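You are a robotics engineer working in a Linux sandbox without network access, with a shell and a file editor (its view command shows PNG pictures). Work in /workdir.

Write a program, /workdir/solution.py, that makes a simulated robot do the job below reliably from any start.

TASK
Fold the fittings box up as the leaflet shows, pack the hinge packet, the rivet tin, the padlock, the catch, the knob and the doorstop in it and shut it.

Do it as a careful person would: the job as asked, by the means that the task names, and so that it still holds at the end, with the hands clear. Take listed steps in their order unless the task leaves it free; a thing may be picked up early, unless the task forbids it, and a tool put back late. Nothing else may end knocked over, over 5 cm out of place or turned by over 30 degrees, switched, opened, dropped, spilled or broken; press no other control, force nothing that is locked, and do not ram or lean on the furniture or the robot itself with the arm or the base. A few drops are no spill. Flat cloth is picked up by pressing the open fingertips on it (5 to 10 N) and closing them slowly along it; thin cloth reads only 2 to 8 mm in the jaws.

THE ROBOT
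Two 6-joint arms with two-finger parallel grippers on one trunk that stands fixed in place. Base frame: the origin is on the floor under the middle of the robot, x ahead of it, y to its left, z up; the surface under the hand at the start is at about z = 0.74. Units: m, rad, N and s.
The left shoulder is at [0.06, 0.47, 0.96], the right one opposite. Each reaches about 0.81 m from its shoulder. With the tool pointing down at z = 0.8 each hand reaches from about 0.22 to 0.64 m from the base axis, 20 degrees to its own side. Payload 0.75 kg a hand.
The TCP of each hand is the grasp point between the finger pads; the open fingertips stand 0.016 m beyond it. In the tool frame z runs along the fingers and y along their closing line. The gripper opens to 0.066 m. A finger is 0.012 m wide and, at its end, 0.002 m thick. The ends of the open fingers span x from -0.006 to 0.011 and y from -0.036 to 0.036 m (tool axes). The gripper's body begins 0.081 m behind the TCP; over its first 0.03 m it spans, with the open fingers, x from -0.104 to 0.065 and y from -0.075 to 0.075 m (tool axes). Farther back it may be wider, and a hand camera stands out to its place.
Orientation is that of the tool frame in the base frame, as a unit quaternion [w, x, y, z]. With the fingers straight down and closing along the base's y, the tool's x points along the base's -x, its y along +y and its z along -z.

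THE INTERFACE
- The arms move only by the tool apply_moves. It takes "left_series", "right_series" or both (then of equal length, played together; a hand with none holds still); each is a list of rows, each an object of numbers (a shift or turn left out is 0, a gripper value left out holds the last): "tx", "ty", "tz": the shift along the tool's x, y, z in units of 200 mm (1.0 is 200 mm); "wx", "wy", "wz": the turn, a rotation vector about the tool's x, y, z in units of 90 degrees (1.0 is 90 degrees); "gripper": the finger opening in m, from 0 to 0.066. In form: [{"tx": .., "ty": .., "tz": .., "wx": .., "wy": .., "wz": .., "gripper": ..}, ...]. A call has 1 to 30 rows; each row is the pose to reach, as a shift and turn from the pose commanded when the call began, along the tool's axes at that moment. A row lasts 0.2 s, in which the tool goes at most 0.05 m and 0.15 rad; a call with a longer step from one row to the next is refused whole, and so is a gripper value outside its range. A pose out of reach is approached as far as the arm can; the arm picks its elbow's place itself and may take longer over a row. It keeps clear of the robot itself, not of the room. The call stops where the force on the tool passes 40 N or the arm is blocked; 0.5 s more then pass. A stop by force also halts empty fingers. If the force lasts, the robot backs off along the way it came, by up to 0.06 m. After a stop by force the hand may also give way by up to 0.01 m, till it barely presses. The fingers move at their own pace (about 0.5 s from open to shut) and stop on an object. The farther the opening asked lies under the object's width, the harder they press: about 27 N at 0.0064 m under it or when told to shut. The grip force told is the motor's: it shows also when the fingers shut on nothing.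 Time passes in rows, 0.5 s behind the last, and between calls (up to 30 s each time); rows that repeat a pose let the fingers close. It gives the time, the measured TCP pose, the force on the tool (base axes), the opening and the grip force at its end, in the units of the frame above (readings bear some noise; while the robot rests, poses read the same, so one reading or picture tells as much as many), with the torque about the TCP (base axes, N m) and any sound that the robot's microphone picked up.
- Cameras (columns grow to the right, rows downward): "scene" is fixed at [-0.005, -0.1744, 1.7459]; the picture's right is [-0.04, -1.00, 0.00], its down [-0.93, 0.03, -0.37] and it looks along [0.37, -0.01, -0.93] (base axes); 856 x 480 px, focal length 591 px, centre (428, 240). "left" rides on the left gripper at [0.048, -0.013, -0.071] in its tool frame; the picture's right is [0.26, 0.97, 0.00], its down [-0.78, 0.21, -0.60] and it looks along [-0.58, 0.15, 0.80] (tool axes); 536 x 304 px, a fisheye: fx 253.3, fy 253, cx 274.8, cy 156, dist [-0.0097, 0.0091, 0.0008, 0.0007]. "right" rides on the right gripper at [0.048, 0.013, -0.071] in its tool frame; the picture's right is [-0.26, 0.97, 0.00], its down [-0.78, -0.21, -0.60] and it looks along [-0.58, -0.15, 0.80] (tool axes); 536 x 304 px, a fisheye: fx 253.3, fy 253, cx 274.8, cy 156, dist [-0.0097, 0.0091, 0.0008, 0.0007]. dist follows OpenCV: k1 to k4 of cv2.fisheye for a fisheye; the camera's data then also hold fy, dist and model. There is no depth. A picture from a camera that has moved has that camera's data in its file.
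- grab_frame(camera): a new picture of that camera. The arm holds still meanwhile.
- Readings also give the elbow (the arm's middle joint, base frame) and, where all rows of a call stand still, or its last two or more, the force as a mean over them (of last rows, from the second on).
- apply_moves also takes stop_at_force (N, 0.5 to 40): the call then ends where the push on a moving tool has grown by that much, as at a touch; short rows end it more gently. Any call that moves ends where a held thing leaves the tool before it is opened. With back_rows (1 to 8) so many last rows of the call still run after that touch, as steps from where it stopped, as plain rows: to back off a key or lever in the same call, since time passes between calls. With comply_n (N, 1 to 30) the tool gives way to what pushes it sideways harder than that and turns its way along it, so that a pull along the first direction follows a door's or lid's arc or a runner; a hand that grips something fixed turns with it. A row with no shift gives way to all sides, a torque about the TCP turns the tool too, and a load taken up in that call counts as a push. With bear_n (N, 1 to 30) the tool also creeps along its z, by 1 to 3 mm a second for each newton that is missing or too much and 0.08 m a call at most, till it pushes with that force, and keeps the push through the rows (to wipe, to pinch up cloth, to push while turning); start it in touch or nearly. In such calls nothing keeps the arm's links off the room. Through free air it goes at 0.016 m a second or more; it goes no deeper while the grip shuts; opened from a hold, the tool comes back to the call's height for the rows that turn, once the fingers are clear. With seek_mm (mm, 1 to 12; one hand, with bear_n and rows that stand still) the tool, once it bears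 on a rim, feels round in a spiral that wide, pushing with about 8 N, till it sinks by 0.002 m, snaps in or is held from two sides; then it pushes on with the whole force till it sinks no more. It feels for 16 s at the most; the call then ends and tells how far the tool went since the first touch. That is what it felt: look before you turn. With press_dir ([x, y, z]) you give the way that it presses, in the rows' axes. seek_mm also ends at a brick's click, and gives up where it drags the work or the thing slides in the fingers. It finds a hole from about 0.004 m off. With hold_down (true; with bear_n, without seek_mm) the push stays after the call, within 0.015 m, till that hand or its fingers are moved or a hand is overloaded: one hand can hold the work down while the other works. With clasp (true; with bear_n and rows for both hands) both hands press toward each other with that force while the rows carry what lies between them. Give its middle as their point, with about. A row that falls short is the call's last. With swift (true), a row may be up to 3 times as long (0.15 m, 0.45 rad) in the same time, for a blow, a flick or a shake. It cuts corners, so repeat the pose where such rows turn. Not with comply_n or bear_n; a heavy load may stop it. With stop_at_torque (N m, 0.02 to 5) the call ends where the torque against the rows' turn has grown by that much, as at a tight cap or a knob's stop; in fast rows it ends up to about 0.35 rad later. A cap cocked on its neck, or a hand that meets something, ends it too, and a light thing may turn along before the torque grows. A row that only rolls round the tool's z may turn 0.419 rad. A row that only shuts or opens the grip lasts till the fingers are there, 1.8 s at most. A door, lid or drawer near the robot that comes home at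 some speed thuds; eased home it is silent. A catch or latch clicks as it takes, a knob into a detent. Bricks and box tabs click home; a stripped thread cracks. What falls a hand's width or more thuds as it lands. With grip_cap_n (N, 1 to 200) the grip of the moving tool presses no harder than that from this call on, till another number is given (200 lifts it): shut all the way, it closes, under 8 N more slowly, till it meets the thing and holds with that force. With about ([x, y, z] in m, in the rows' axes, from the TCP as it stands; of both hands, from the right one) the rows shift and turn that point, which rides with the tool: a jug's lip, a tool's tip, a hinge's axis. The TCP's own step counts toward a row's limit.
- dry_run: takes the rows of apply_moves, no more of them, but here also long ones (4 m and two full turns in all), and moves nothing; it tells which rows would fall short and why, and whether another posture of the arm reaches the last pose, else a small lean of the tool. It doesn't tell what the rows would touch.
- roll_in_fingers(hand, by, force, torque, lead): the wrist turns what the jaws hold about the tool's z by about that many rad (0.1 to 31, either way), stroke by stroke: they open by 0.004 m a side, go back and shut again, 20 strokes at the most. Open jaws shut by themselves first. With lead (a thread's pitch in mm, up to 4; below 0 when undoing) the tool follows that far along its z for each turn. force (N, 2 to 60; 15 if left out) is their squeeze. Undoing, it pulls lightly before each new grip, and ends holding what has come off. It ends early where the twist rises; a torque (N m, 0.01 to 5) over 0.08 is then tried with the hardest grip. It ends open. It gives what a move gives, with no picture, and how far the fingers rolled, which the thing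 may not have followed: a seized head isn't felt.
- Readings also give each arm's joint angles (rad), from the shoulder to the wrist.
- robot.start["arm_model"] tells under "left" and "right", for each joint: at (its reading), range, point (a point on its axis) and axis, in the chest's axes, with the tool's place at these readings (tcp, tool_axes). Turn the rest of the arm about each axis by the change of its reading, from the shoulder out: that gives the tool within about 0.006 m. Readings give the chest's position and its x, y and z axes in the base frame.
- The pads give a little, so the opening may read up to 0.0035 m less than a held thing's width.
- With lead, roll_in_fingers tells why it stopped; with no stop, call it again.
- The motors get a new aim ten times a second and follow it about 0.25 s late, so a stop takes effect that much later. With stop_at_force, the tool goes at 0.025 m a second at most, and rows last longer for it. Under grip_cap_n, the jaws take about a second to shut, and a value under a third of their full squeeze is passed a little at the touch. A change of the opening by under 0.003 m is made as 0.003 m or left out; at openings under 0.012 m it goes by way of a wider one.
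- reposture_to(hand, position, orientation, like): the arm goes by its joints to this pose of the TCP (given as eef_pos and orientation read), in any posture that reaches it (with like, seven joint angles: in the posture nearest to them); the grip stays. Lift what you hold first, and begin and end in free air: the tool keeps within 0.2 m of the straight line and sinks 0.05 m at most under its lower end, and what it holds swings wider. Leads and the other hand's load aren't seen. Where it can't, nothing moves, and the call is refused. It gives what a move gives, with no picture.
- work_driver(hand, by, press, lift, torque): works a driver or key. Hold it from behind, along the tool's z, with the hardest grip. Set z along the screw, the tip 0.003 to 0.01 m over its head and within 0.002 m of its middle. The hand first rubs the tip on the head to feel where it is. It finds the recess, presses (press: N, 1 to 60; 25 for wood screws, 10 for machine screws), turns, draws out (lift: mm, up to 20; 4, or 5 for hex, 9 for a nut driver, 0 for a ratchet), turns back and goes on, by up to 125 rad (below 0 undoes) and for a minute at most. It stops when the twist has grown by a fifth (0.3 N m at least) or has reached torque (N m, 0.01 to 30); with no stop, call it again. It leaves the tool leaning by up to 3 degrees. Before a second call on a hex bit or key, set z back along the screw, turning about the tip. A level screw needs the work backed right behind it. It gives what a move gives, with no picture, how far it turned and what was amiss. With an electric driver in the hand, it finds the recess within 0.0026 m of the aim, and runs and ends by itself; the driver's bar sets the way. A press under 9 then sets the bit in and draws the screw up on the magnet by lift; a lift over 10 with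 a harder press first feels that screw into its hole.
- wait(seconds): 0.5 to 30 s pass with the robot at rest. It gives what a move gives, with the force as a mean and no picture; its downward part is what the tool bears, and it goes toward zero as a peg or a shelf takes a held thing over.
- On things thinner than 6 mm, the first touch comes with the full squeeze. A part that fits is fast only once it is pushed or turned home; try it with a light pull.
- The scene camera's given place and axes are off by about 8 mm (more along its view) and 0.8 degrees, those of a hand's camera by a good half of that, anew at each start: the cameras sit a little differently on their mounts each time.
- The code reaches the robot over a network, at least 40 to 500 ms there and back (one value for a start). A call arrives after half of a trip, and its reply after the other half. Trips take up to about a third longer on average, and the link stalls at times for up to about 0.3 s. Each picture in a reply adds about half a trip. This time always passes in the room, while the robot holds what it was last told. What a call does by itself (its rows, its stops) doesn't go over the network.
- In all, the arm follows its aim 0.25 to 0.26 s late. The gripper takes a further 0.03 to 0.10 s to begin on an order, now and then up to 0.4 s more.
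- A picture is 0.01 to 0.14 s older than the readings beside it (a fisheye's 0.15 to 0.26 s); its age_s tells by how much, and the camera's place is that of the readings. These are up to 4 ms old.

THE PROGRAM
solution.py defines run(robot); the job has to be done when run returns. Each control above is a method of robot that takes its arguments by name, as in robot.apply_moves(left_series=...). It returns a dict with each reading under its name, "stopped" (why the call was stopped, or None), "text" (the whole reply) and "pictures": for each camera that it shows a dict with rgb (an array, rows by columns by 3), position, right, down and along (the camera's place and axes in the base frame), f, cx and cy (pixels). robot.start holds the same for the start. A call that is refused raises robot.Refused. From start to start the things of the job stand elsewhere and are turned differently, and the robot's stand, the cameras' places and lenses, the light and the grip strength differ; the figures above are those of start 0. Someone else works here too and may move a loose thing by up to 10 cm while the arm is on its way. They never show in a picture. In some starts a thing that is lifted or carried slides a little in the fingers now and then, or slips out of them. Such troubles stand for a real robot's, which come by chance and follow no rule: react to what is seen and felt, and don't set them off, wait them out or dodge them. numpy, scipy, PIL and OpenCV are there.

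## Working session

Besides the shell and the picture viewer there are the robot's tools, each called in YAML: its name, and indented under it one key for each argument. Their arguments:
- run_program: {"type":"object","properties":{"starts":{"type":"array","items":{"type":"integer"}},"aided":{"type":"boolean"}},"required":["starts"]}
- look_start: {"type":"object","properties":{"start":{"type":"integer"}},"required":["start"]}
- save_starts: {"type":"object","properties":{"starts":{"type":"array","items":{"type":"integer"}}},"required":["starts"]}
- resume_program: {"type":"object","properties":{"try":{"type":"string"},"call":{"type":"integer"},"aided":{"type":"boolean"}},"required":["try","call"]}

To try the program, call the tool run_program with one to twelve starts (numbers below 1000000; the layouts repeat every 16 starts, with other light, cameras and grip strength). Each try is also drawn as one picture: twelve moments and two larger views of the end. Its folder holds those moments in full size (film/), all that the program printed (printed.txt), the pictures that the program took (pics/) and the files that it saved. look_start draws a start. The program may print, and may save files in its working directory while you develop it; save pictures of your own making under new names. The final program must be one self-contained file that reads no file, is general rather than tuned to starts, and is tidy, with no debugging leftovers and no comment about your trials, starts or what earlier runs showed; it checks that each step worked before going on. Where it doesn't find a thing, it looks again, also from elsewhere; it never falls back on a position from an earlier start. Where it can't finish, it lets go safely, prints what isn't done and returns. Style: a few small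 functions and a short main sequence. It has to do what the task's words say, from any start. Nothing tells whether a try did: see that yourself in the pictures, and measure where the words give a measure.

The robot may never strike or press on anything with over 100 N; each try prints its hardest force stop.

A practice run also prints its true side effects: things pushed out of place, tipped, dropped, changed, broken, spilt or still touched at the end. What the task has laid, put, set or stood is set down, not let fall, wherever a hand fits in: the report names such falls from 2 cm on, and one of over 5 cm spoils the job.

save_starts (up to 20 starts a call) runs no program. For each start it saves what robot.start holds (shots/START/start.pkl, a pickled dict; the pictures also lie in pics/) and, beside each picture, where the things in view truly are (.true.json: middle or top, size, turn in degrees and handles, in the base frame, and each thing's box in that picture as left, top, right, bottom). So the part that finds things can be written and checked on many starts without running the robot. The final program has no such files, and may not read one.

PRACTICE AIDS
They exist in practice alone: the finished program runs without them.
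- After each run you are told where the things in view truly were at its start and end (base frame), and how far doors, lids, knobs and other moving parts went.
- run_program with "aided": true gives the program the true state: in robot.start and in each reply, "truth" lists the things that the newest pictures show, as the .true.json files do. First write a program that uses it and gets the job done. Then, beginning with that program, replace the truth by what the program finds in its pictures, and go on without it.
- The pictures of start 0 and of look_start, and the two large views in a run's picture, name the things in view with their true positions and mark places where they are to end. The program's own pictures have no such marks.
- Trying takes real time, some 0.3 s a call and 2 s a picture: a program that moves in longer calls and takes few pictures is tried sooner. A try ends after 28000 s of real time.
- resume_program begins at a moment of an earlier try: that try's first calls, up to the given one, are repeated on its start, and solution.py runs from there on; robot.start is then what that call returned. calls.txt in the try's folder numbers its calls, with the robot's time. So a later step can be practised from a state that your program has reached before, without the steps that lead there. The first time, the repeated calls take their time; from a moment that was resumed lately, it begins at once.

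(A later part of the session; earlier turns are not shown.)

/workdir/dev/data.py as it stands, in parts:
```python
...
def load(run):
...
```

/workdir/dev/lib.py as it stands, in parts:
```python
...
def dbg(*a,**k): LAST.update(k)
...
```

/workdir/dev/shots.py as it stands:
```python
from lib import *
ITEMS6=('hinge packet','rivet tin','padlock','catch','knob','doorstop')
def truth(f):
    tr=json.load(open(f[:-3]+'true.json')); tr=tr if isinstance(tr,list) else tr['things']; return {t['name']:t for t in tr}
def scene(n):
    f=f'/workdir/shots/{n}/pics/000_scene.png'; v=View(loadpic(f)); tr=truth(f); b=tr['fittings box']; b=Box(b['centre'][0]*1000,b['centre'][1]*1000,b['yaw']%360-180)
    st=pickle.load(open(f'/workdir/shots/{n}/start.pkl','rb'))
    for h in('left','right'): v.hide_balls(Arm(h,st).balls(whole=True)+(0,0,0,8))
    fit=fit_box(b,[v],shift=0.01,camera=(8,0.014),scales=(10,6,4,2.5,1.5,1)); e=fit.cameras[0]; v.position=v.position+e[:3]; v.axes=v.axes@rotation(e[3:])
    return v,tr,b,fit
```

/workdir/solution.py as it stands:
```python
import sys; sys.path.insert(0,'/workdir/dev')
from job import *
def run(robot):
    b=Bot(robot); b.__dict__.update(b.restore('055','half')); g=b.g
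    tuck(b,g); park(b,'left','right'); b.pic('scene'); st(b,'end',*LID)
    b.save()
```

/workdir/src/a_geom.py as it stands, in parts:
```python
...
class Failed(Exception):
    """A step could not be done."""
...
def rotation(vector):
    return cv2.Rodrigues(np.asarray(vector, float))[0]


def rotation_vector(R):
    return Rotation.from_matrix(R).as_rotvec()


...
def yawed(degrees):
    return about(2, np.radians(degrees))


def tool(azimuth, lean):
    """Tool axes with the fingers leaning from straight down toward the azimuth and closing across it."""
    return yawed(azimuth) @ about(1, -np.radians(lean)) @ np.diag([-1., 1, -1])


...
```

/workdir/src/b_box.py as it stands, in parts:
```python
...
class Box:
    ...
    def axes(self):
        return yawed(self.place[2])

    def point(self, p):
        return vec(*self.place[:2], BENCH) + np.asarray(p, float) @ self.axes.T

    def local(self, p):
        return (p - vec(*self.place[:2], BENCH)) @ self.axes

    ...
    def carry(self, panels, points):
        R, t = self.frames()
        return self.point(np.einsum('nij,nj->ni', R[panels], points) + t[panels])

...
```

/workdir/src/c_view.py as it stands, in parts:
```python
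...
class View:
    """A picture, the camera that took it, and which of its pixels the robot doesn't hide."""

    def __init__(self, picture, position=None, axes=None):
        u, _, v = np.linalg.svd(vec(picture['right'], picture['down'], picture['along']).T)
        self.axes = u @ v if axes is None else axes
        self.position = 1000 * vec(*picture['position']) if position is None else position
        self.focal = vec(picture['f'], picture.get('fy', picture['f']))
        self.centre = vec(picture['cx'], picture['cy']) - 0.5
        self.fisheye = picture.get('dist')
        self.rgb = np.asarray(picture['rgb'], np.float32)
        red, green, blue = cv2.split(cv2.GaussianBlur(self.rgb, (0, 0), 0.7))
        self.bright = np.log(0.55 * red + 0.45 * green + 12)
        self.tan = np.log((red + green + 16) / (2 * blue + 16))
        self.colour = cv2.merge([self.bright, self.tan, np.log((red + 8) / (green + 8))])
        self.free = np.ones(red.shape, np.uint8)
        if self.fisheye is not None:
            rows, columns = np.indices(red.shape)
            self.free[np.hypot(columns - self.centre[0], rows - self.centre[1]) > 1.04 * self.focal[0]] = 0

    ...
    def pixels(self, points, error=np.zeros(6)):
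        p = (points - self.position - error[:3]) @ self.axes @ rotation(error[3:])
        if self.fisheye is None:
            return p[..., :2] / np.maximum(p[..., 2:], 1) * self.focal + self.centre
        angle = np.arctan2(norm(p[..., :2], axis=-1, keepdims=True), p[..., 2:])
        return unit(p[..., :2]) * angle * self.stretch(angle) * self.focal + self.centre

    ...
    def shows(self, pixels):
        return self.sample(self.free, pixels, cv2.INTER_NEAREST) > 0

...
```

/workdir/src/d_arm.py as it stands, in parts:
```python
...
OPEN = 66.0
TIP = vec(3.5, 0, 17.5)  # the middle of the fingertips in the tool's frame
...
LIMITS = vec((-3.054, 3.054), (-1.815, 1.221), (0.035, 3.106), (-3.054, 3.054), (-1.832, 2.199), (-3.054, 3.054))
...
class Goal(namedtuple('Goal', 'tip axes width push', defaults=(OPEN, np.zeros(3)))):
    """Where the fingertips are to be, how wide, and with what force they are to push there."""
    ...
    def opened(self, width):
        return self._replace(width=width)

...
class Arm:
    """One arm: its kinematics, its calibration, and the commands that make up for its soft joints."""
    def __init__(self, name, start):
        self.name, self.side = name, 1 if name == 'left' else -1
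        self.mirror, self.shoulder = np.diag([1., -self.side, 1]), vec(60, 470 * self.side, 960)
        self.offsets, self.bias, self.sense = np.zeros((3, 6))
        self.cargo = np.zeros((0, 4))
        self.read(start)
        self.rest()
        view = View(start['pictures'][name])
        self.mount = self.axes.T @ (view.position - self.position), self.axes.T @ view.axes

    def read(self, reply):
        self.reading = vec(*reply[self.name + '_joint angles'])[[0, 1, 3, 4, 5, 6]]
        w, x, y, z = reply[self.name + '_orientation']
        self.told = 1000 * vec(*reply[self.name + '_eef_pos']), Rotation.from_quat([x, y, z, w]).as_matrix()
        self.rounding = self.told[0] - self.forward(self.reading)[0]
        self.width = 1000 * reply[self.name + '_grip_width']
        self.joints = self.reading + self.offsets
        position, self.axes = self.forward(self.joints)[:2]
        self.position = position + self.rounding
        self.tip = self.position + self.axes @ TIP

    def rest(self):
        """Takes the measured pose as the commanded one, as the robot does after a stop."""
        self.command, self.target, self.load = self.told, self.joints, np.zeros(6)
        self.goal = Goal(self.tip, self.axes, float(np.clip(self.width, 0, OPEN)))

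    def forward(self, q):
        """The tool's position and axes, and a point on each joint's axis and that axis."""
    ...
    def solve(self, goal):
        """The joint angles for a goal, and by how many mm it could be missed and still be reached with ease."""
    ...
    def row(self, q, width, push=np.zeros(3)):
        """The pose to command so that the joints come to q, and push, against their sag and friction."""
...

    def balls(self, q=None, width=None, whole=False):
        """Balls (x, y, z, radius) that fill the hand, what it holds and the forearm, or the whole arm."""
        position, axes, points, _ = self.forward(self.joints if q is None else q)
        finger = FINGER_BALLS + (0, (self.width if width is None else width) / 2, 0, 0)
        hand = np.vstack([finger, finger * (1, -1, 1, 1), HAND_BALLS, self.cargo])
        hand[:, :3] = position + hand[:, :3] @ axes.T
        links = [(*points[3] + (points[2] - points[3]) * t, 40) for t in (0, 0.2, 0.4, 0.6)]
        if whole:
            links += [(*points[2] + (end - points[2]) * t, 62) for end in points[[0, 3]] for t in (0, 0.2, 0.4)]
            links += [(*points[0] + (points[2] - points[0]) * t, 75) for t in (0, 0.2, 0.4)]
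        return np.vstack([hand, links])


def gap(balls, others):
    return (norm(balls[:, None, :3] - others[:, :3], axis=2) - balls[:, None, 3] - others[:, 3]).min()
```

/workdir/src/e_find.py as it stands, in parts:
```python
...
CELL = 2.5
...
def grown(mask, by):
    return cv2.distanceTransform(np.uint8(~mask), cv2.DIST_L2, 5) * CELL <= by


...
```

```bash
cd /workdir && for r in 036 038 040 041 042 043 044 045 046 047 048 049 050 051 052 053 054 055; do echo "== $r"; sed -n '4,30p' runs/${r}_*/solution.py | cut -c1-260; done
```

```text
== 036
    b=Bot(robot); b.__dict__.update(b.restore('035','pre')); g=b.g
    roll_over(b)
    b.ckpt('rolled',frame=b.frame,ang=b.ang,g=g)
    b.save()
== 038
    b=Bot(robot); b.__dict__.update(b.restore('035','pre')); g=b.g
    roll_over(b)
    b.ckpt('rolled',frame=b.frame,ang=b.ang,g=g)
    b.save()
== 040
    b=Bot(robot); b.__dict__.update(b.restore('035','pre')); g=b.g
    roll_over(b)
    b.ckpt('rolled',frame=b.frame,ang=b.ang,g=g)
    b.save()
== 041
    b=Bot(robot); b.__dict__.update(b.restore('038','rolled')); g=b.g
    H=Hinge('front',(0,74.1),(0,1),105.9,195,0,10); names=('front','top','inner')
    b.move({'left':[G(b,(0,70,60),H.R(0),0.03),G(b,(0,70,11),H.R(0),0.03)]}); b.settle(['left']); st(b,'low',*names)
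    for i in range(2):
        r=b.move({'left':[G(b,(0,70,11),H.R(0),0)]},hold=5); st(b,'shut',*names); print(b.L.width)
        if i==0: print(r['text'])
        r=b.move({'left':[G(b,(0,70,11),H.R(0),0.02)]},hold=3); st(b,'open',*names); print(b.L.width)
    b.pic('right')
    rise(b,'left'); see(b,'left','right'); st(b,'rest',*names)
    b.ckpt('rolled',frame=b.frame,ang=b.ang,g=g)
    b.save()
== 042
    b=Bot(robot); b.__dict__.update(b.restore('041','rolled')); g=b.g
    H=Hinge('front',(0,74.1),(0,1),105.9,195,0,10); names=('front','top','inner')
    b.move({'left':[G(b,(0,70,60),H.R(0),0.03),G(b,(0,70,20),H.R(0),0.03)]}); b.settle(['left']); st(b,'low',*names)
    b.move({'left':[G(b,(0,70,65),H.R(0),0.03)]})
    R=tool(-90,15)
    b.move({'left':[G(b,(0,68,65),R,0.02)]});  b.settle(['left']); b.pic('right')
    for f in(0,5,10,15):
        r=b.move({'left':[G(b,(0,68,53),R,0.02,F=(0,0,-f))]},hold=2,step=0.003); st(b,f,*names)
    b.pic('right')
    rise(b,'left'); see(b,'left','right'); st(b,'rest',*names)
    b.ckpt('rolled',frame=b.frame,ang=b.ang,g=g)
    b.save()
== 043
    b=Bot(robot); b.__dict__.update(b.restore('041','rolled')); g=b.g
    H=Hinge('front',(0,74.1),(0,1),105.9,195,0,10); names=('front','top','inner')
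    b.move({'left':[G(b,(0,70,60),H.R(0),0.03),G(b,(0,70,24),H.R(0),0.03)]}); b.settle(['left']); st(b,'low',*names)
    r=b.move({'left':[G(b,(0,70,24),H.R(0),0)]},hold=5); st(b,'shut',*names); print(b.L.width)
    r=b.move({'left':[G(b,(0,70,24),H.R(0),0)]},hold=5,grip_cap_n=8); st(b,'cap',*names); print(b.L.width,r['left_finger_force'])
    for z in(20,16,12):
        r=b.move({'left':[G(b,(0,70,z),H.R(0),0,F=(0,0,-8))]},hold=2,step=0.002); st(b,z,*names); print(b.L.width,r['left_finger_force'])
    r=b.move({'left':[G(b,(0,70,12),H.R(0),0.025)]},hold=3,grip_cap_n=200); st(b,'open',*names); print(b.L.width)
    rise(b,'left'); see(b,'left','right'); st(b,'rest',*names)
    b.ckpt('rolled',frame=b.frame,ang=b.ang,g=g)
    b.save()
== 044
    b=Bot(robot); b.__dict__.update(b.restore('035','pre')); g=b.g
    roll_over(b)
    b.move({'right':[g[:3]]}); park(b,'right'); see(b,'left'); carry(b,0.395,0.115); let_go(b,'left'); see(b,'left')
    R=tool(-90,15)
    over(b,left=G(b,(0,68,65),R,0.02)); b.move({'left':[G(b,(0,68,60),R,0.02)]}); b.settle(['left']); see(b,'left')
    b.move({'left':[G(b,(0,68,53),R,0.02),G(b,(0,68,53),R,0.02,F=(0,0,-12))]},hold=2,step=0.003); st(b,'press',*ROLL); rise(b,'left'); see(b,'left'); st(b,'rest',*ROLL)
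    b.ckpt('rolled',frame=b.frame,ang=b.ang,g=g)
    g=hold(b,'left',(0,-178),HL,w=0.04); see(b,'left')
    for H in WINGS:
        b.ang[H.name]=0; crease(b,H,'right',g,150)
    b.ckpt('wings',frame=b.frame,ang=b.ang,g=g)
    b.ang['flap']=0; crease(b,FLAP,'right',g,125)
    b.ckpt('flap',frame=b.frame,ang=b.ang,g=g)
    b.save()
== 045
    b=Bot(robot); b.__dict__.update(b.restore('044','wings')); g=b.g
    park(b,'right'); b.move({'left':[g[:3]]}); g=hold(b,'left',(0,-163),HL,w=0.04); see(b,'left')
    b.ang['flap']=0; crease(b,FLAP,'right',g,125)
    b.ckpt('flap',frame=b.frame,ang=b.ang,g=g)
    park(b,'right'); drag(b,'left',None,None,0.39,0.03,g=g,N=17); see(b,'left')
    g=hold(b,'left',(0,69),HL,z=55,fv=-3); see(b,'left')
    for n in('near_bear','far_bear'): ear(b,n,'right',146)
    b.ckpt('bears',frame=b.frame,ang=b.ang,g=g)
    for i in range(3):
        if b.ang['back']+0.73*b.ang['lid']<6: pry(b,BACK,'right',g,6,36); st(b,'set',*LID)
    b.ckpt('pried',frame=b.frame,ang=b.ang,g=g)
    raise_lid(b)
    b.ckpt('up',frame=b.frame,ang=b.ang,g=g)
    b.save()
== 046
    b=Bot(robot); b.__dict__.update(b.restore('045','bears')); g=b.g
    lift_lid(b)
    b.ckpt('lifted',frame=b.frame,ang=b.ang,g=g)
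    raise_lid(b); b.wait(4); b.move({'right':[lid_goal(b,t) for t in(80,65,50)]+[lid_goal(b,46,off=40)]}); rise(b,'right',z=0.96); see(b,'left','right'); st(b,'rest',*LID)
    b.ckpt('up',frame=b.frame,ang=b.ang,g=g)
    b.move({'left':[g[:3]]}); park(b,'left')
    for n,az,lean in(('hinge packet',16,15),('rivet tin',30,20),('padlock',63,28)): pack(b,n,az,lean)
    over(b,z=0.96,right=PARK['right'])
    for n,az,lean in(('catch',-53,10),('knob',-20,10),('doorstop',-20,10)): pack(b,n,az,lean)
    b.ckpt('packed',frame=b.frame,ang=b.ang,g=g)
    b.save()
== 047
    b=Bot(robot); b.__dict__.update(b.restore('046','up')); g=b.g
    b.move({'left':[g[:3]]}); park(b,'left'); over(b,z=0.96,right=PARK['right']); b.pic('scene')
    for n in('hinge packet','rivet tin','padlock'): pack(b,n)
    over(b,z=0.96,right=PARK['right'])
    for n in('catch','knob','doorstop'): pack(b,n)
    b.ckpt('packed',frame=b.frame,ang=b.ang,g=g)
    b.save()
== 048
    b=Bot(robot); b.__dict__.update(b.restore('046','up')); g=b.g
    b.move({'left':[g[:3]]}); park(b,'left'); over(b,z=0.96,right=PARK['right']+(OPEN,)); b.pic('scene')
    for n in('hinge packet','rivet tin','padlock'): pack(b,n)
    over(b,z=0.96,right=PARK['right']+(OPEN,))
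    for n in('catch','knob','doorstop'): pack(b,n)
    b.ckpt('packed',frame=b.frame,ang=b.ang,g=g)
    b.save()
== 049
    b=Bot(robot); b.__dict__.update(b.restore('046','up')); g=b.g
    b.move({'left':[g[:3]]}); park(b,'left'); over(b,z=0.96,right=PARK['right']+(OPEN,)); b.pic('scene')
    for n in('hinge packet','rivet tin','padlock'): pack(b,n)
    over(b,z=0.96,right=PARK['right']+(OPEN,))
    for n in('catch','knob','doorstop'): pack(b,n)
    b.ckpt('packed',frame=b.frame,ang=b.ang,g=g)
    b.save()
== 050
    b=Bot(robot); b.__dict__.update(b.restore('049','packed'))
    g=shut(b); b.ckpt('half',frame=b.frame,ang=b.ang,g=g)
    tuck(b,g); park(b,'left','right'); b.pic('scene'); st(b,'end',*LID)
    b.save()
== 051
    b=Bot(robot); b.__dict__.update(b.restore('044','rolled'))
    for H,u,dwell in zip(WINGS,(-30,30),(0,5)):
        g=hold(b,'left',(u,-178),HL,w=0.04); see(b,'left'); b.ang[H.name]=0
        for i in range(4):
            if b.ang[H.name]<9: pry(b,H,'right',g)
        flat(b,H,'right',dwell=dwell); park(b,'right'); b.move({'left':[g[:3]]})
    g=hold(b,'left',(0,-163),HL,w=0.04); see(b,'left'); b.ang['flap']=0
    for i in range(4):
        if b.ang['flap']<9: pry(b,FLAP,'right',g)
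    b.ckpt('wings',frame=b.frame,ang=b.ang,g=g)
    b.save()
== 052
    b=Bot(robot); b.__dict__.update(b.restore('051','wings')); g=b.g
    flat(b,FLAP,'right',dwell=5)
    park(b,'right'); drag(b,'left',None,None,0.39,0.015,g=g,N=17); see(b,'left')
    g=hold(b,'left',(0,69),HL,z=55,fv=-3); see(b,'left')
    for n in('near_bear','far_bear'): ear(b,n,'right',146)
    b.ckpt('bears',frame=b.frame,ang=b.ang,g=g)
    lift_lid(b)
    b.ckpt('lifted',frame=b.frame,ang=b.ang,g=g)
    raise_lid(b)
    for T in((10,20,30),(40,),(50,)):
        b.move({'right':[lid_goal(b,90,t,f=1.5) for t in T]},step=0.015); b.pic('left'); st(b,T[-1],*LID)
    b.move({'left':[g[:3],G(b,(0,150,90),HL,0.04)]})
    for t in(60,68,74,80,90):
        b.move({'right':[lid_goal(b,90,t,f=2)]},step=0.01); b.pic('left'); st(b,t,*LID)
    b.move({'right':[lid_goal(b,90,90,f=12)]},step=0.006); b.pic('left'); st(b,'home',*LID); b.wait(6)
    b.move({'right':[lid_goal(b,90,90,off=60)]},step=0.01); b.pic('left'); st(b,'free',*LID); b.wait(10); b.pic('left'); st(b,'free',*LID)
    park(b,'left','right'); b.pic('scene'); st(b,'end',*LID)
    b.save()
== 053
    b=Bot(robot); b.__dict__.update(b.restore('051','wings')); g=b.g
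    flat(b,FLAP,'right',dwell=5)
    park(b,'right'); drag(b,'left',None,None,0.39,0.015,g=g[:3]+(-8*Z,),N=8); see(b,'left')
    g=hold(b,'left',(0,69),HL,z=55,fv=-3); see(b,'left')
    for n in('near_bear','far_bear'): ear(b,n,'right',146)
    b.ckpt('bears',frame=b.frame,ang=b.ang,g=g)
    lift_lid(b)
    b.ckpt('lifted',frame=b.frame,ang=b.ang,g=g)
    raise_lid(b)
    for T in((10,20,30),(40,),(50,)):
        b.move({'right':[lid_goal(b,90,t,f=1.5) for t in T]},step=0.015); b.pic('left'); st(b,T[-1],*LID)
    b.move({'left':[g[:3],G(b,(0,150,90),HL,0.04)]})
    for t in(60,68,74,80,90):
        b.move({'right':[lid_goal(b,90,t,f=2)]},step=0.01); b.pic('left'); st(b,t,*LID)
    b.move({'right':[lid_goal(b,90,90,f=12)]},step=0.006); b.pic('left'); st(b,'home',*LID); b.wait(6)
    b.move({'right':[lid_goal(b,90,90,off=60)]},step=0.01); b.pic('left'); st(b,'free',*LID); b.wait(10); b.pic('left'); st(b,'free',*LID)
    park(b,'left','right'); b.pic('scene'); st(b,'end',*LID)
    b.save()
== 054
    b=Bot(robot); b.__dict__.update(b.restore('053','lifted')); g=b.g
    raise_lid(b)
    b.move({'right':[lid_goal(b,90,t,f=1.5) for t in(10,20,30,40,50)]},step=0.015); b.pic('left'); st(b,50,*LID)
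    b.ckpt('half',frame=b.frame,ang=b.ang,g=g)
    tuck(b,g); park(b,'left','right'); b.pic('scene'); st(b,'end',*LID)
    b.save()
== 055
    b=Bot(robot); b.__dict__.update(b.restore('051','wings')); g=b.g
    flat(b,FLAP,'right',end=112,dwell=3,N=0)
    park(b,'right'); drag(b,'left',None,None,0.39,0.03,g=g[:3]+(-8*Z,),N=8); see(b,'left')
    g=hold(b,'left',(0,69),HL,z=55,fv=-3,w=0.04); see(b,'left')
    for n in('near_bear','far_bear'): ear(b,n,'right',146)
    lift_lid(b)
    b.ckpt('lifted',frame=b.frame,ang=b.ang,g=g)
    raise_lid(b)
    b.move({'right':[lid_goal(b,90,t,f=1.5) for t in(10,20,30,40,50,62)]},step=0.015); b.pic('left'); st(b,50,*LID)
    b.ckpt('half',frame=b.frame,ang=b.ang,g=g)
    tuck(b,g); park(b,'left','right'); b.pic('scene'); st(b,'end',*LID)
    b.save()
```

View /workdir/start0/pics/000_scene.png

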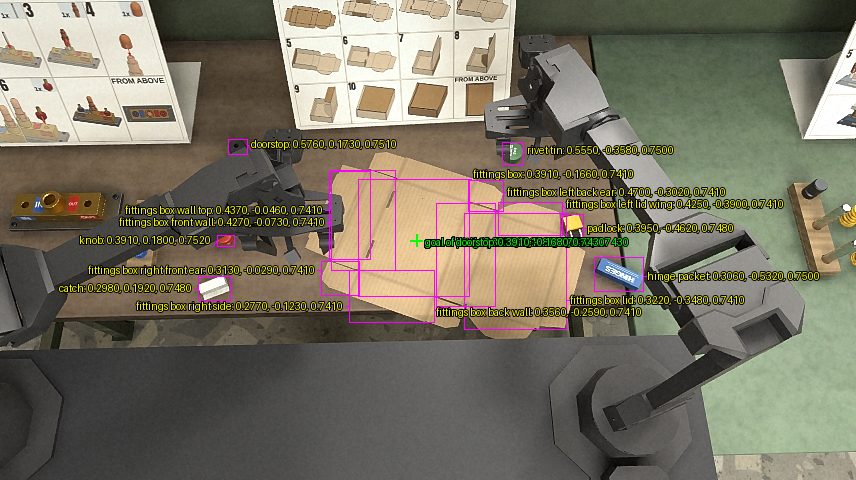

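```bash
cd /workdir && cat runs/*/printed.txt | grep '!!' | sed 's/[0-9.]\+/N/g' | sort | uniq -c | sort -rn | cut -c1-380 | head -30; cat dev/an10c.py; python3 - <<'E'
import sys; sys.path.insert(0,'dev')
from shots import *
for n in range(16):
    tr=truth(f'/workdir/shots/{n}/pics/000_scene.png'); st=pickle.load(open(f'/workdir/shots/{n}/start.pkl','rb'))
    print(n,tr['fittings box']['centre'],round(tr['fittings box']['yaw']%360-180),st['chest position'],st['left_eef_pos'],st['right_eef_pos'])
E
```

```text
     12    !! stops so far: N, the hardest at N N
      5    !! stopped in row N (right hand): the force on the tool passed its limit at N N (the readings are from after the stop); the commanded pose is now the measured one
      5    !! stopped in row N (left hand): the held thing left the tool; the commanded pose is now the measured one
      5    !! stopped in row N (left hand): the force on the tool passed its limit at N N (the readings are from after the stop); the commanded pose is now the measured one
      2    !! stopped in row N (right hand): the force on the tool passed its limit at N N (the readings are from after the stop) (hand on the other arm); the commanded pose is now the measured one
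      2    !! right hand out of reach, approached as far as the arm can: row N (row N: the arm would meet the robot's body; short by N m and N rad)
      2    !! heard: click, click
      1    !! right hand out of reach, approached as far as the arm can: row N (row N: the arm would meet the other arm; short by N m and N rad)
      1    !! left hand out of reach, approached as far as the arm can: row N (row N: joint N at its end (N is at the shoulder); short by N m and N rad)
import sys,glob,pickle; sys.path.insert(0,'/workdir/dev')
from vis import *
from scipy.optimize import least_squares
D=pickle.load(open('/workdir/tmp/an10.pkl','rb')); CAL={}
tiles=[]
for run,rec in D.items():
    am,log=pickle.load(open(f'/workdir/runs/{run}/log.pkl','rb'))
    for h in('left','right'):
        S=[r for r in rec if r['h']==h and r['good']>0.7 and r['rms']<0.6 and not r['touch']]
        k=Kin(h)
        sig=np.r_[[0.05]*6,[0.006]*3,[0.008]*3,0.0003,0.0003,0.005]
        def res(y,raw=False):
            x=y*sig; o=[]
            for r in S:
                d=r['d']; p0,R0=k.fk(d['q']); p,R=k.fk(d['q']+x[:6])
                p=p+d['p']-p0; R=R@R0.T@d['R']
                pc=p+R@(r['pc']+x[6:9]); Rc=R@rv(x[9:12])@r['Rc']
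                c,yaw=r['box']; B=Rz(yaw-180+np.degrees(x[14])); c=c+A(x[12],x[13],0)
                Rm=B@r['Rb']; pm=B@r['pb']+c
                a=A(0,0,0.15)
                o.append(np.r_[(pc+Rc@a-pm-Rm@a)/0.0006,logR(Rc@Rm.T)/0.003])
            return np.array(o) if raw else np.r_[np.ravel(o),y]
        s=least_squares(res,np.zeros(len(sig))); x=s.x*sig
        pc=S[0]['pc']+x[6:9]; Rc=rv(x[9:12])@S[0]['Rc']
        CAL[int(run[9:]),h]=dict(off=x[:6],pc=pc,Rc=Rc)
        print(run,h,'pc',np.round(S[0]['pc']*1000,1),np.round(pc*1000,1))
        for l in log:
            if l.get('touch') and l['cam']==h:
                p,R=k.fk(l[h]['q']+x[:6]); cs=np.array([[a,b,0.016] for a in(-.006,.006) for b in(-.002,.002)])
                print('   touch z',np.round((cs@R.T+p)[:,2]*1000-743,1),'F',l[h]['F'],'Rz',np.round(R[2],2))
        for j in(0,3):
            r=[r for r in rec if r['h']==h][j]; cam=Cam(loadpic(r['f'])); w=max(r['d']['w'],0)/2
            K=8; uv=cam.px((A(0,w,0.016)-pc)@Rc); x0,y0=(uv-25).astype(int)
            im=cv2.resize(cam.rgb[y0:y0+50,x0:x0+50,::-1],None,fx=K//2*1.3,fy=K//2*1.3,interpolation=cv2.INTER_CUBIC); im=(255*(im/255.)**0.6).astype(np.uint8)
            for a in(-.006,0,.006):
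                for b in(w,w+0.002):
                    u=(cam.px((A(a,b,0.016)-pc)@Rc)-[x0,y0]+0.5)*5.2; cv2.circle(im,tuple(u.astype(int).tolist()),2,(0,255,0),-1)
            tiles.append(im)
pickle.dump(CAL,open('/workdir/dev/cal.pkl','wb'))
cv2.imwrite('tmp/a.png',np.vstack([np.hstack(tiles[i:i+4]) for i in(0,4,8)]))
0 [0.391, -0.166, 0.741] -21 [-0.0001, -0.0001, 0.96] [0.2874, -0.0061, 0.9864] [0.4195, -0.3434, 0.9974]
1 [0.39, 0.049, 0.741] -2 [0.0003, -0.0001, 0.9601] [0.3717, 0.1893, 0.9878] [0.3367, -0.7049, 1.0266]
2 [0.434, -0.006, 0.741] -9 [-0.0001, 0.0, 0.96] [0.3402, 0.0938, 1.0058] [0.3998, -0.2966, 0.9969]
3 [0.431, 0.046, 0.741] -5 [0.0001, -0.0, 0.96] [0.3647, 0.2025, 1.0103] [0.3311, -0.1216, 1.037]
4 [0.459, -0.005, 0.741] 8 [-0.0002, -0.0001, 0.96] [0.3394, 0.0968, 0.9925] [0.3943, -0.2419, 1.0251]
5 [0.464, -0.002, 0.741] 4 [0.0, -0.0001, 0.9601] [0.4221, 0.7596, 0.9915] [0.3143, -0.1601, 1.0609]
6 [0.421, -0.152, 0.741] -30 [0.0, -0.0001, 0.96] [0.3517, 0.0174, 1.0017] [0.3992, -0.3563, 1.0352]
7 [0.444, -0.03, 0.741] 10 [-0.0, -0.0001, 0.96] [0.3466, 0.0613, 1.0377] [0.3915, -0.2516, 1.0598]
8 [0.349, -0.024, 0.741] -27 [-0.0001, -0.0003, 0.9601] [0.3456, 0.0681, 1.0143] [0.3104, -0.168, 1.0577]
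9 [0.443, -0.047, 0.741] 4 [0.0002, -0.0001, 0.9601] [0.346, 0.0643, 0.9688] [0.3384, -0.2455, 1.0623]
10 [0.48, 0.035, 0.741] -10 [-0.0001, -0.0001, 0.96] [0.3274, 0.1321, 1.0066] [0.3694, -0.1936, 0.9829]
11 [0.389, -0.011, 0.741] -19 [-0.0, -0.0001, 0.96] [0.2762, 0.0834, 1.0731] [0.377, -0.1774, 1.0079]
12 [0.399, 0.006, 0.741] -11 [0.0, -0.0001, 0.96] [0.2744, 0.0897, 1.0657] [0.3131, -0.7276, 0.961]
13 [0.465, 0.047, 0.741] -26 [0.0001, -0.0, 0.9602] [0.3176, 0.1541, 1.0651] [0.3304, -0.1243, 1.0305]
14 [0.395, 0.195, 0.741] -4 [-0.0, 0.0001, 0.9599] [0.3436, 0.297, 1.0353] [0.3514, -0.0282, 0.9711]
15 [0.391, 0.016, 0.741] -2 [-0.0001, 0.0, 0.96] [0.3345, 0.1125, 1.0065] [0.3218, -0.7196, 0.9959]
```

```bash
cd /workdir && sed -n 1,60p runs/010_start3/solution.py | cut -c1-220; sed -n '4,30p' runs/035_*/solution.py | cut -c1-260;  sed -n '4,30p' runs/033_*/solution.py | cut -c1-260; head -5 runs/058*/calls.txt; cat dev/reach.py
```

```text
import sys; sys.path.insert(0,'/workdir/dev')
from ctl import *
def run(robot):
    b=Bot(robot); rng=np.random.default_rng(int(robot.start['left_eef_pos'][0]*1e4))
    park={'left':(A(0.33,0.42,0.98),tool(-20,5)),'right':(A(0.33,-0.42,0.98),tool(20,5))}
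    for h in park: b.rep(h,*park[h])
    b.pic('scene'); c,B=b.boxframe()
    for h,sg in(('left',1),('right',-1)):
        a=b.arm[h]; n=0
        b.movej({h:(c+A(-0.04,sg*0.13,0.10),tool(-sg*50,10),0.066)})
        for g in(0.066,0.044,0.022,0):
            b.move({h:[a.aim+(g,)]},hold=3); b.pic(h)
        while n<12:
            tip=c+A(rng.uniform(-0.12,0.1),rng.uniform(-0.15,0.15),rng.uniform(0.05,0.12)); R=tool(-sg*rng.uniform(10,110),rng.uniform(0,50),rng.uniform(-90,90))
            q,e=a.kin.ik(tip-R@TIP,R); look=R@A(-0.58,0,0.8); hit=tip-look*(tip[2]+0.05-0.74)/look[2]
            if e>0 or q[4]<0.3 or q[2]<0.8 or abs(q[3])>1.7 or tip[0]<0.33 or tip[0]>0.53 or look[2]>-0.35 or np.linalg.norm(hit-c)>0.2 or (tip-R[:,2]*0.11)[0]<0.3: continue
            b.movej({h:(tip,R,0.066)},hold=1); b.pic(h); n+=1
        for R in (tool(-sg*60,25,0),tool(-sg*60,25,60)):
            b.movej({h:(c+A(-0.02,sg*0.1,0.07),R,0)}); b.move({h:[(c+A(-0.02,sg*0.1,0.017),R)]}); b.touch(h,far=0.03); b.pic(h); b.log[-1]['touch']=1
            b.move({h:[(c+A(-0.02,sg*0.1,0.07),R)]})
        b.movej({h:park[h]})
    b.save()
    b=Bot(robot); b.__dict__.update(b.restore('034','front')); g=b.g
    prefold(b,tilt=-33)
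    b.ckpt('pre',frame=b.frame,ang=b.ang,g=g)
    roll_over(b)
    b.ckpt('rolled',frame=b.frame,ang=b.ang,g=g)
    b.save()
    b=Bot(robot); b.__dict__.update(b.restore('031','sides')); g=b.g
    b.move({'right':[g[:3]]}); g=hold(b,'right',(0,-55),HR); see(b,'right')
    h='left'; name='near_fear'; s0=b.ang['near']
    def s(tag): print(tag,b.truth['right front ear']['now'],b.truth['right side']['now'],np.round(1000*(b.L.tip-b.L.aim[0])),b.last['time_s'])
    at=lambda *a,**k:ear_goal(b,name,*a,**k)
    e=b.ang[name]; over(b,**{h:at(e,0.03,up=60,gap=15)}); b.move({h:[at(e,0.03,up=40,gap=15)]}); see(b,h)
    b.move({h:[at(e,0.03,gap=15),at(e,0.012,gap=5)]}); s('caged')
    for T in np.linspace(e,142,18).reshape(6,3):
        b.move({h:[at(t,f=spring(60,t,48)) for t in T]},step=0.015,turn=0.14); s(T[-1])
    b.wait(3); s('w'); b.wait(3); s('w')
    for T in np.linspace(135,80,6).reshape(3,2):
        b.move({h:[at(t) for t in T]},step=0.015,turn=0.14); s(T[-1])
    b.move({h:[at(80,0.024,gap=12)]}); s('open'); rise(b,h); s('up'); see(b,h)
    H=SIDES[0]; R=H.R(0)
    def push(th):
        rad,nor=H.axes(th); return G(b,H.p+rad*38+nor*5,R,0)
    over(b,left=push(105)); b.move({h:[push(105)]}); see(b,h)
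    for th in(74,68,60,50):
        b.move({h:[push(th)]},step=0.01); b.wait(5); a=b.truth['left side']['now']; b.move({h:[push(105)]}); r=b.truth['left side']['now']; b.wait(5); print('far pushed to',a,'rest',r,b.truth['left side']['now'])
    b.save()
1 1.5 s reposture_to
2 3.4 s reposture_to
3 3.5 s grab_frame
4 8.1 s apply_moves
5 9.6 s apply_moves
import sys; sys.path.insert(0,'/workdir/dev')
from job import *
class D:
    ang={'far':80,'near':80}
    def P(s,u,v,z): return s.frame[0]+s.frame[1]@A(u,v,z)/1000
b=D()
def margin(h,g):
    k=Kin(h); q,e=k.ik(g[0]-g[1]@TIP,g[1]); w=np.linalg.norm(g[0]-g[1]@TIP-g[1][:,2]*HAND-k.S)
    return min((0.604-w)*1000-15,(1.221-q[1]-0.1)*300,(q[4]-0.25)*300,(3.05-abs(q[5])-0.1)*300,(3.05-abs(q[3]))*300)
def eargoals(name): return [ear_goal(b,name,e) for e in(0,45,90,115,140)]
def arc(H,end): return [H.at(b,t,d=8) for t in np.linspace(0,end,8)]
OPS={'far side':lambda:[('left',g) for g in arc(SIDES[0],135)]+[('right',G(b,(0,-10,3),HR))],
'near side':lambda:[('left',g) for g in arc(SIDES[1],135)]+[('right',G(b,(0,-10,3),HR))],
'front ears':lambda:[('left',g) for n in('far_fear','near_fear') for g in eargoals(n)]+[('right',G(b,(0,-55,3),HR))],
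'back ears':lambda:[('right',g) for n in('far_bear','near_bear') for g in eargoals(n)]+[('left',G(b,(0,71,25),tool(0,10)))],
'far wing':lambda:[('right',g) for g in arc(WINGS[0],160)]+[('left',G(b,(0,-185,3),HL))],
'near wing':lambda:[('right',g) for g in arc(WINGS[1],160)]+[('left',G(b,(0,-185,3),HL))],
'flap':lambda:[('right',g) for g in arc(FLAP,172)]+[('left',G(b,(0,-175,3),HL))],
'back':lambda:[('right',g) for g in arc(BACK,100)]+[('left',G(b,(0,71,25),tool(0,10)))],
'front':lambda:[('left',g) for g in arc(FRONT,100)]+[('right',G(b,(0,-55,3),HR))]}
ys=np.arange(-0.08,0.2,0.02); print(' '*17,*[f'{y:5.2f}' for y in ys])
for n,f in OPS.items():
    for x in(0.38,0.40):
        o=[]
        for y in ys: b.frame=A(x,y,.74),np.eye(3); o.append(min(margin(h,g) for h,g in f()))
        print(f'{n:12s}{x:5.2f}',*[f'{m:5.0f}' for m in o])
```

```bash
cd /workdir && python3 - <<'E'
import re
p='src/d_arm.py'; s=open(p).read()
s=s.replace('''        self.offsets, self.bias, self.sense = np.zeros((3, 6))
        self.cargo = np.zeros((0, 4))
        self.read(start)
        self.rest()
        view = View(start['pictures'][name])
        self.mount = self.axes.T @ (view.position - self.position), self.axes.T @ view.axes

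    def read(self, reply):
        self.reading = vec(*reply[self.name + '_joint angles'])[[0, 1, 3, 4, 5, 6]]
        w, x, y, z = reply[self.name + '_orientation']
        self.told = 1000 * vec(*reply[self.name + '_eef_pos']), Rotation.from_quat([x, y, z, w]).as_matrix()
        self.rounding = self.told[0] - self.forward(self.reading)[0]
        self.width = 1000 * reply[self.name + '_grip_width']
        self.joints = self.reading + self.offsets
        position, self.axes = self.forward(self.joints)[:2]
        self.position = position + self.rounding
        self.tip = self.position + self.axes @ TIP

    def rest(self):
        """Takes the measured pose as the commanded one, as the robot does after a stop."""
        self.command, self.target, self.load = self.told, self.joints, np.zeros(6)
        self.goal = Goal(self.tip, self.axes, float(np.clip(self.width, 0, OPEN)))
''','''        self.offsets, self.mount, self.bias, self.sense = np.zeros((4, 6))
        self.cargo, self.holding = np.zeros((0, 4)), None
        self.park = Goal(vec(300, 620 * self.side, 980), tool(-20 * self.side, 5))
        self.read(start)
        self.rest()
        self.command = self.told

    def read(self, reply):
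        self.reading = vec(*reply[self.name + '_joint angles'])[[0, 1, 3, 4, 5, 6]]
        w, x, y, z = reply[self.name + '_orientation']
        self.width = float(np.clip(1000 * reply[self.name + '_grip_width'], 0, OPEN))
        self.told = 1000 * vec(*reply[self.name + '_eef_pos']), Rotation.from_quat([x, y, z, w]).as_matrix(), self.width
        self.joints = self.reading + self.offsets
        self.position, self.axes = self.correct(*self.told[:2], self.reading, self.offsets, np.zeros(6))
        self.tip = self.position + self.axes @ TIP

    def rest(self):
        """Makes the measured pose the goal."""
        self.goal, self.target = Goal(self.tip, self.axes, self.width), self.joints
        self.load, self.bias = np.zeros((2, 6))

    def correct(self, position, axes, reading, offsets, mount):
        """The true pose of something on the hand, from the pose told and the errors of the joints and of its mount."""
        (p0, R0), (p1, R1) = self.forward(reading)[:2], self.forward(reading + offsets)[:2]
        return p1 + R1 @ (R0.T @ (position - p0) + mount[:3]), R1 @ R0.T @ axes @ rotation(mount[3:])
''')
s=s.replace('''    def balls(self, q=None''','''    def series(self, rows):
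        """Rows as the robot takes them: relative to the pose last commanded."""
        origin, turn, _ = self.command
        return [dict(zip(('tx', 'ty', 'tz', 'wx', 'wy', 'wz', 'gripper'), map(float, (
            *(position - origin) @ turn / 200, *rotation_vector(turn.T @ axes) * 2 / np.pi,
            np.clip(width, 0, OPEN) / 1000)))) for position, axes, width in rows]

    def balls(self, q=None''')
open(p,'w').write(s)
p='src/c_view.py'; s=open(p).read()
s=s.replace('''    def __init__(self, picture, position=None, axes=None):
        u, _, v = np.linalg.svd(vec(picture['right'], picture['down'], picture['along']).T)
        self.axes = u @ v if axes is None else axes
        self.position = 1000 * vec(*picture['position']) if position is None else position
''','''    def __init__(self, picture):
        u, _, v = np.linalg.svd(vec(picture['right'], picture['down'], picture['along']).T)
        self.position, self.axes = self.told = 1000 * vec(*picture['position']), u @ v
''')
open(p,'w').write(s)
p='src/e_find.py'; s=open(p).read()
s=s.replace("cv2.DIST_L2, 5) * CELL <= by","cv2.DIST_L2, 5) <= by / CELL")
open(p,'w').write(s)
E
cat dev/old.py; cat runs/058*/pics/000_left.json | head -c 900; ls runs/058*/pics | head -5
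cat > src/f_rig.py <<'E'
# ---------------------------------------------------------------- moving

class Rig:
    """Moves the two arms."""

    def __init__(self, robot):
        self.robot, self.reply, self.clicks = robot, robot.start, 0
        self.left, self.right = self.arms = Arm('left', robot.start), Arm('right', robot.start)

    def other(self, arm):
        return self.right if arm is self.left else self.left

    def call(self, control, **arguments):
        try:
            reply = getattr(self.robot, control)(**arguments)
        except self.robot.Refused as refusal:
            raise Failed(f'a call was refused: {refusal}')
        self.clicks += ''.join(re.findall('heard.*', reply['text'])).count('click')
        if 'time_s' in reply:
            self.reply = reply
            for arm in self.arms:
                arm.read(reply)
        return reply

    def wait(self, seconds):
        self.call('wait', seconds=seconds)

    def play(self, rows, **options):
        """Sends rows for one arm or both, 30 at a time."""
        while any(rows.values()):
            reply = self.call('apply_moves', **options, **{
                arm.name + '_series': arm.series(series[:30]) for arm, series in rows.items()})
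            for arm, series in rows.items():
                arm.command = series[:30][-1]
            done, count = 30, max(map(len, rows.values()))
            if 'now the measured one' in reply['text']:
                rows = {arm: rows.get(arm, [arm.command] * count) for arm in self.arms}
                for arm in self.arms:
                    arm.command = arm.told
            if 'left the tool' in (reply['stopped'] or '') and not any(len(arm.cargo) for arm in self.arms):
                done = max(int(re.search(r'row (\d+)', reply['text']).group(1)) - 1, 1)  # card slid out of a pinch
            elif reply['stopped'] or 'out of reach' in reply['text']:
                for arm in self.arms:
                    arm.rest()
                raise Failed(reply['stopped'] or 'a pose was out of reach')
            rows = {arm: series[done:] for arm, series in rows.items()}

    def move(self, arm, *goals, also=(), step=25, turn=0.11, hold=0, **options):
        """Moves in straight lines through the goals, and the other arm in step with it through its own."""
        paths = {arm: goals, self.other(arm): also} if also else {arm: goals}
        rows = {mover: [] for mover in paths}
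        for k in range(len(goals)):
            legs = {mover: (mover.goal, path[min(k, len(path) - 1)]) for mover, path in paths.items()}
            count = max(int(max(norm(b.tip - a.tip) / step, norm(rotation_vector(a.axes.T @ b.axes)) / turn,
                                norm(b.push - a.push) / 6) + 0.99) for a, b in legs.values())
            for mover, (a, b) in legs.items():
                for t in np.linspace(0, 1, max(count, 1) + 1)[1:]:
                    between = Goal(a.tip + (b.tip - a.tip) * t, a.axes @ rotation(rotation_vector(a.axes.T @ b.axes) * t))
                    rows[mover].append(mover.row(mover.solve(between)[0], b.width, a.push + (b.push - a.push) * t))
                mover.goal = b
        self.play({mover: series + series[-1:] * hold for mover, series in rows.items()}, **options)

    def grip(self, arm, width, rows=4, **options):
        self.move(arm, arm.goal.opened(width), hold=rows - 1, **options)

    def settle(self, arm, tolerance=1.5):
        """Corrects the command until the fingertips have got to their goal."""
        for _ in range(3):
            if norm(arm.tip - arm.goal.tip) < tolerance:
                return
            error = np.where(abs(arm.target - arm.joints) > 0.0015, arm.target - arm.joints, 0)
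            arm.bias = arm.bias + error * np.where(np.sign(error) * arm.sense > 0.5, 1, 0.5)
            arm.sense = np.where(error, np.sign(error), arm.sense)
            self.move(arm, arm.goal)

    def route(self, arm, goal, obstacles):
        """Joint angles to pass on the way to a goal: the shortest of some raised and widened ways that is clear."""
        tree, others = cKDTree(obstacles), self.other(arm).balls(whole=True)

        def clearance(q, width):
            balls = arm.balls(q, width)
            trunk = np.hypot(np.maximum(balls[:, 0] - 180, 0), np.maximum(balls[:, 2] - 870, 0))
            room = np.minimum(np.minimum(tree.query(balls[:, :3])[0], trunk), balls[:, 2] - BENCH)
            return min((room - balls[:, 3]).min(), gap(balls, others) - 8), balls[0, :3]

        def via(end, height, shift=(0, 0)):
            tip = vec(*end.tip[:2] + vec(*shift) * (1, arm.side), max(end.tip[2], BENCH + height))
            return np.clip(arm.solve(end._replace(tip=tip))[0], *(LIMITS + (0.12, -0.12)).T + arm.offsets)

        def danger(way):
            worst = 0
            for k, (a, b) in enumerate(zip(way, way[1:])):
                for t in np.linspace(0, 1, int(abs(b - a) @ LEVERS / 30) + 2)[1:]:
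                    clear, place = clearance(a + (b - a) * t, goal.width if k else arm.goal.width)
                    worst = max(worst, min(20, *(c - 3 + 0.2 * norm(place - p) for c, p in ends)) - clear)
            return worst

        first, last = arm.target, arm.solve(goal)[0]
        ends = clearance(first, arm.goal.width), clearance(last, goal.width)
        ways = [[first, first, last]] + [
            [first, via(arm.goal, height), via(arm.goal, height, shift), via(goal, height, shift), via(goal, height), last]
            for height in (70, 110, 160, 220, 290) for shift in ((0, 0), (-50, 0), (0, 90), (-50, 180))]
        tried = []
        for way in sorted(ways, key=lambda way: (abs(np.diff(way, axis=0)) @ LEVERS).sum()):
            tried.append((danger(way), way))
            if not tried[-1][0]:
                break
        worst, way = min(tried, key=lambda pair: pair[0])
        dbg(route=(arm.name, len(tried), worst, [round(c) for c, _ in ends]))
        if worst > 25:
            raise Failed('no way is clear')
        return way

    def swing(self, arm, way, goal):
        """Moves by the joints along a way to a goal."""
        rows, arm.bias = [], np.zeros(6)
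        for k, (a, b) in enumerate(zip(way, way[1:])):
            poses = [arm.forward(q)[:2] for q in np.linspace(a, b, 9)]
            pace = max(max(norm(p1 - p0) / 30, norm(rotation_vector(R0.T @ R1)) / 0.11)
                       for (p0, R0), (p1, R1) in zip(poses, poses[1:]))
            if pace > 0.005 or k == len(way) - 2:
                steps = np.linspace(a, b, int(max(8 * pace, abs(b - a).max() / 0.2)) + 2)[1:]
                rows += [arm.row(q, goal.width if k else arm.goal.width) for q in (*steps, b)]
        arm.goal = goal
        self.play({arm: rows})


E
sed -i 's|^SAG = |LEVERS = vec(450, 450, 400, 150, 220, 90)  # mm that the hand sweeps per rad\nSAG = |' src/d_arm.py
```

```text
import sys; sys.path.insert(0,'/workdir/dev')
import data,ctl,kin,types,pickle
from lib import *
NM={'far':'far side','near':'near side','far_fear':'far front ear','near_fear':'near front ear','far_bear':'far back ear','near_bear':'near back ear','far_wing':'far wing','near_wing':'near wing'}
def oldview(d):
    v=View(loadpic(d['f']),d['p']*1000,d['R']); s=d['state'][d['h']]; v.hide_fingers(s['p']*1000,s['R'],max(0,s['w']*1000))
    o='left' if d['h']=='right' else 'right'; s=d['state'][o]; a=types.SimpleNamespace(kin=kin.Kin(o),width=s['w']); B=ctl.balls(a,s['q'])*1000
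    B=np.vstack([B,[np.r_[s['p']*1000+s['R']@vec(0,k*s['w']*500,8),9] for k in(1,-1)]]); v.hide_balls(B)
    return v,Box(d['box'][0]*1000,d['box'][1]*1000,np.degrees(d['box'][2]),{NM.get(k,k):x for k,x in d['ang'].items()})
404_left.json
404_left.png
408_left.json
408_left.png
411_left.jsoncat: 'runs/058*/pics/000_left.json': No such file or directory
```

```bash
cd /workdir && cat > dev/design.py <<'E'
from shots import *
st=pickle.load(open('/workdir/shots/3/start.pkl','rb')); rng=np.random.default_rng(0)
h=sys.argv[1]; arm=Arm(h,st); sd=arm.side; v0=View(st['pictures'][h]); mp=arm.axes.T@(v0.position-arm.position); mR=arm.axes.T@v0.axes
sig=np.r_[[.05]*6,[5]*3,[.008]*3,[8]*2,1,[8]*2,1]
def cam(q,x,box,e):
    p,R=arm.forward(q+x[:6])[:2]; b=Box(*box.place+x[12+3*e:15+3*e]); return b.local(p+R@(mp+x[6:9])),b.axes.T@R@mR@rotation(x[9:12])
def tip(q,x,box,e):
    p,R=arm.forward(q+x[:6])[:2]; return Box(*box.place+x[12+3*e:15+3*e]).local(p+R@TIP)
def jac(f):
    y=f(np.zeros(18)); return np.array([(f(np.eye(18)[j]*sig*1e-4)-y)*1e4 for j in range(18)]).T
def goal(box,c):
    u,v,z,az,lean,roll=c; return Goal(box.point((u,v*sd+(0 if sd>0 else -60),z)),box.axes@tool(az*sd,lean)@yawed(roll*sd))
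def info(box,c,e):
    g=goal(box,c); q,ease=arm.solve(g)
    if ease<15: return
    B=arm.balls(q,66)
    if (B[:,0]+B[:,3]-0.57*(B[:,2]-740)).max()>545 or (np.hypot(np.maximum(B[:,0]-180,0),np.maximum(B[:,2]-870,0))-B[:,3]).min()<25 or (B[:,2]-B[:,3]).min()<775 or (B[8:,2]-B[8:,3]).min()<810: return
    p,R=arm.forward(q)[:2]; v0.position,v0.axes=p+R@mp,R@mR
    P=box.carry(BORDER_PANEL,BORDER)[BORDER_HINGE==0]; px=v0.pixels(P); ok=v0.shows(px)&(px[:,1]<230)&(norm(P-v0.position,axis=1)<330)
    if ok.sum()<130 or v0.axes[2,2]>-0.45: return
    R0=cam(q,np.zeros(18),box,e)[1]
    def f(x): p,R=cam(q,x,box,e); return np.r_[(p+R[:,2]*150)/0.8,rotation_vector(R@R0.T)/0.004]
    J=jac(f); return J.T@J
work=Box(390,55); W=[Goal(work.point(p),tool(a,l)) for p,a,l in ([((150,15,0),-90,30),((-150,15,0),-90,12),((0,183,0),0,8),((0,70,20),0,10),((100,120,30),-45,15)] if sd>0 else [((135,-175,0),90,30),((-135,-175,0),90,12),((0,-280,0),0,8),((0,0,3),90,0),((100,-150,30),45,15)])]
JW=np.vstack([jac(lambda x:tip(arm.solve(g)[0],x,work,1)) for g in W])
def score(I): return np.sqrt(np.diag(JW@np.linalg.inv(I)@JW.T)).reshape(-1,3)
C=[(rng.integers(-12,11)*10,rng.integers(-15,22)*10,rng.choice([50,70,100,130]),rng.integers(-18,10)*10,rng.choice([0,15,30,45]),rng.choice([0,0,-90,90,-45,45,180])) for _ in range(9000)]
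C=[(c,i) for c in C for i in [info(work,c,1)] if i is not None]; print(len(C))
I=np.eye(18); S=[]
for k in range(9):
    c,i=min(C,key=lambda t:(score(I+t[1])**2).sum()); I=I+i; S.append((c,i)); print(tuple(map(int,c)),np.sqrt((score(I)**2).mean(0)))
print(np.sqrt(np.diag(np.linalg.inv(I)))*sig)
E
python3 dev/design.py left & python3 dev/design.py right > tmp/r.txt; wait; cat tmp/r.txt
```

```text
3730
(70, 40, 50, -70, 15, -90) [5.21 5.53 4.56]
(-50, 200, 130, -50, 45, 180) [2.04 1.86 2.05]
(-120, 10, 130, 80, 45, -90) [0.68 0.86 1.09]
(100, -100, 130, -80, 45, 90) [0.55 0.59 0.66]
(-90, 200, 100, -170, 45, 180) [0.42 0.51 0.57]
(20, -120, 130, -10, 45, 90) [0.38 0.45 0.49]
(-40, 100, 130, 30, 45, -90) [0.36 0.41 0.44]
(30, 140, 130, -140, 45, -90) [0.32 0.38 0.4 ]
(100, -140, 100, -20, 45, 180) [0.31 0.36 0.37]
[0.01 0.   0.   0.   0.   0.01 0.35 0.49 0.41 0.   0.   0.01 8.   8.   1.   4.64 3.7  0.64]
3088
(100, 50, 70, -70, 30, 90) [5.38 5.52 4.8 ]
(-70, 210, 130, 50, 30, 90) [1.66 1.99 2.97]
(-10, -80, 100, -120, 45, -90) [0.74 0.89 0.79]
(50, -100, 100, -10, 45, -90) [0.63 0.62 0.59]
(-70, 170, 70, -100, 45, 90) [0.46 0.52 0.52]
(-20, 130, 130, 80, 45, 90) [0.42 0.45 0.46]
(10, -110, 100, -110, 45, 90) [0.39 0.42 0.42]
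(-40, 150, 130, 20, 45, -90) [0.37 0.39 0.39]
(30, 200, 130, -130, 45, -90) [0.33 0.37 0.37]
[0.01 0.   0.   0.   0.   0.01 0.33 0.49 0.41 0.   0.   0.01 8.   8.   1.   5.35 3.39 0.58]
```

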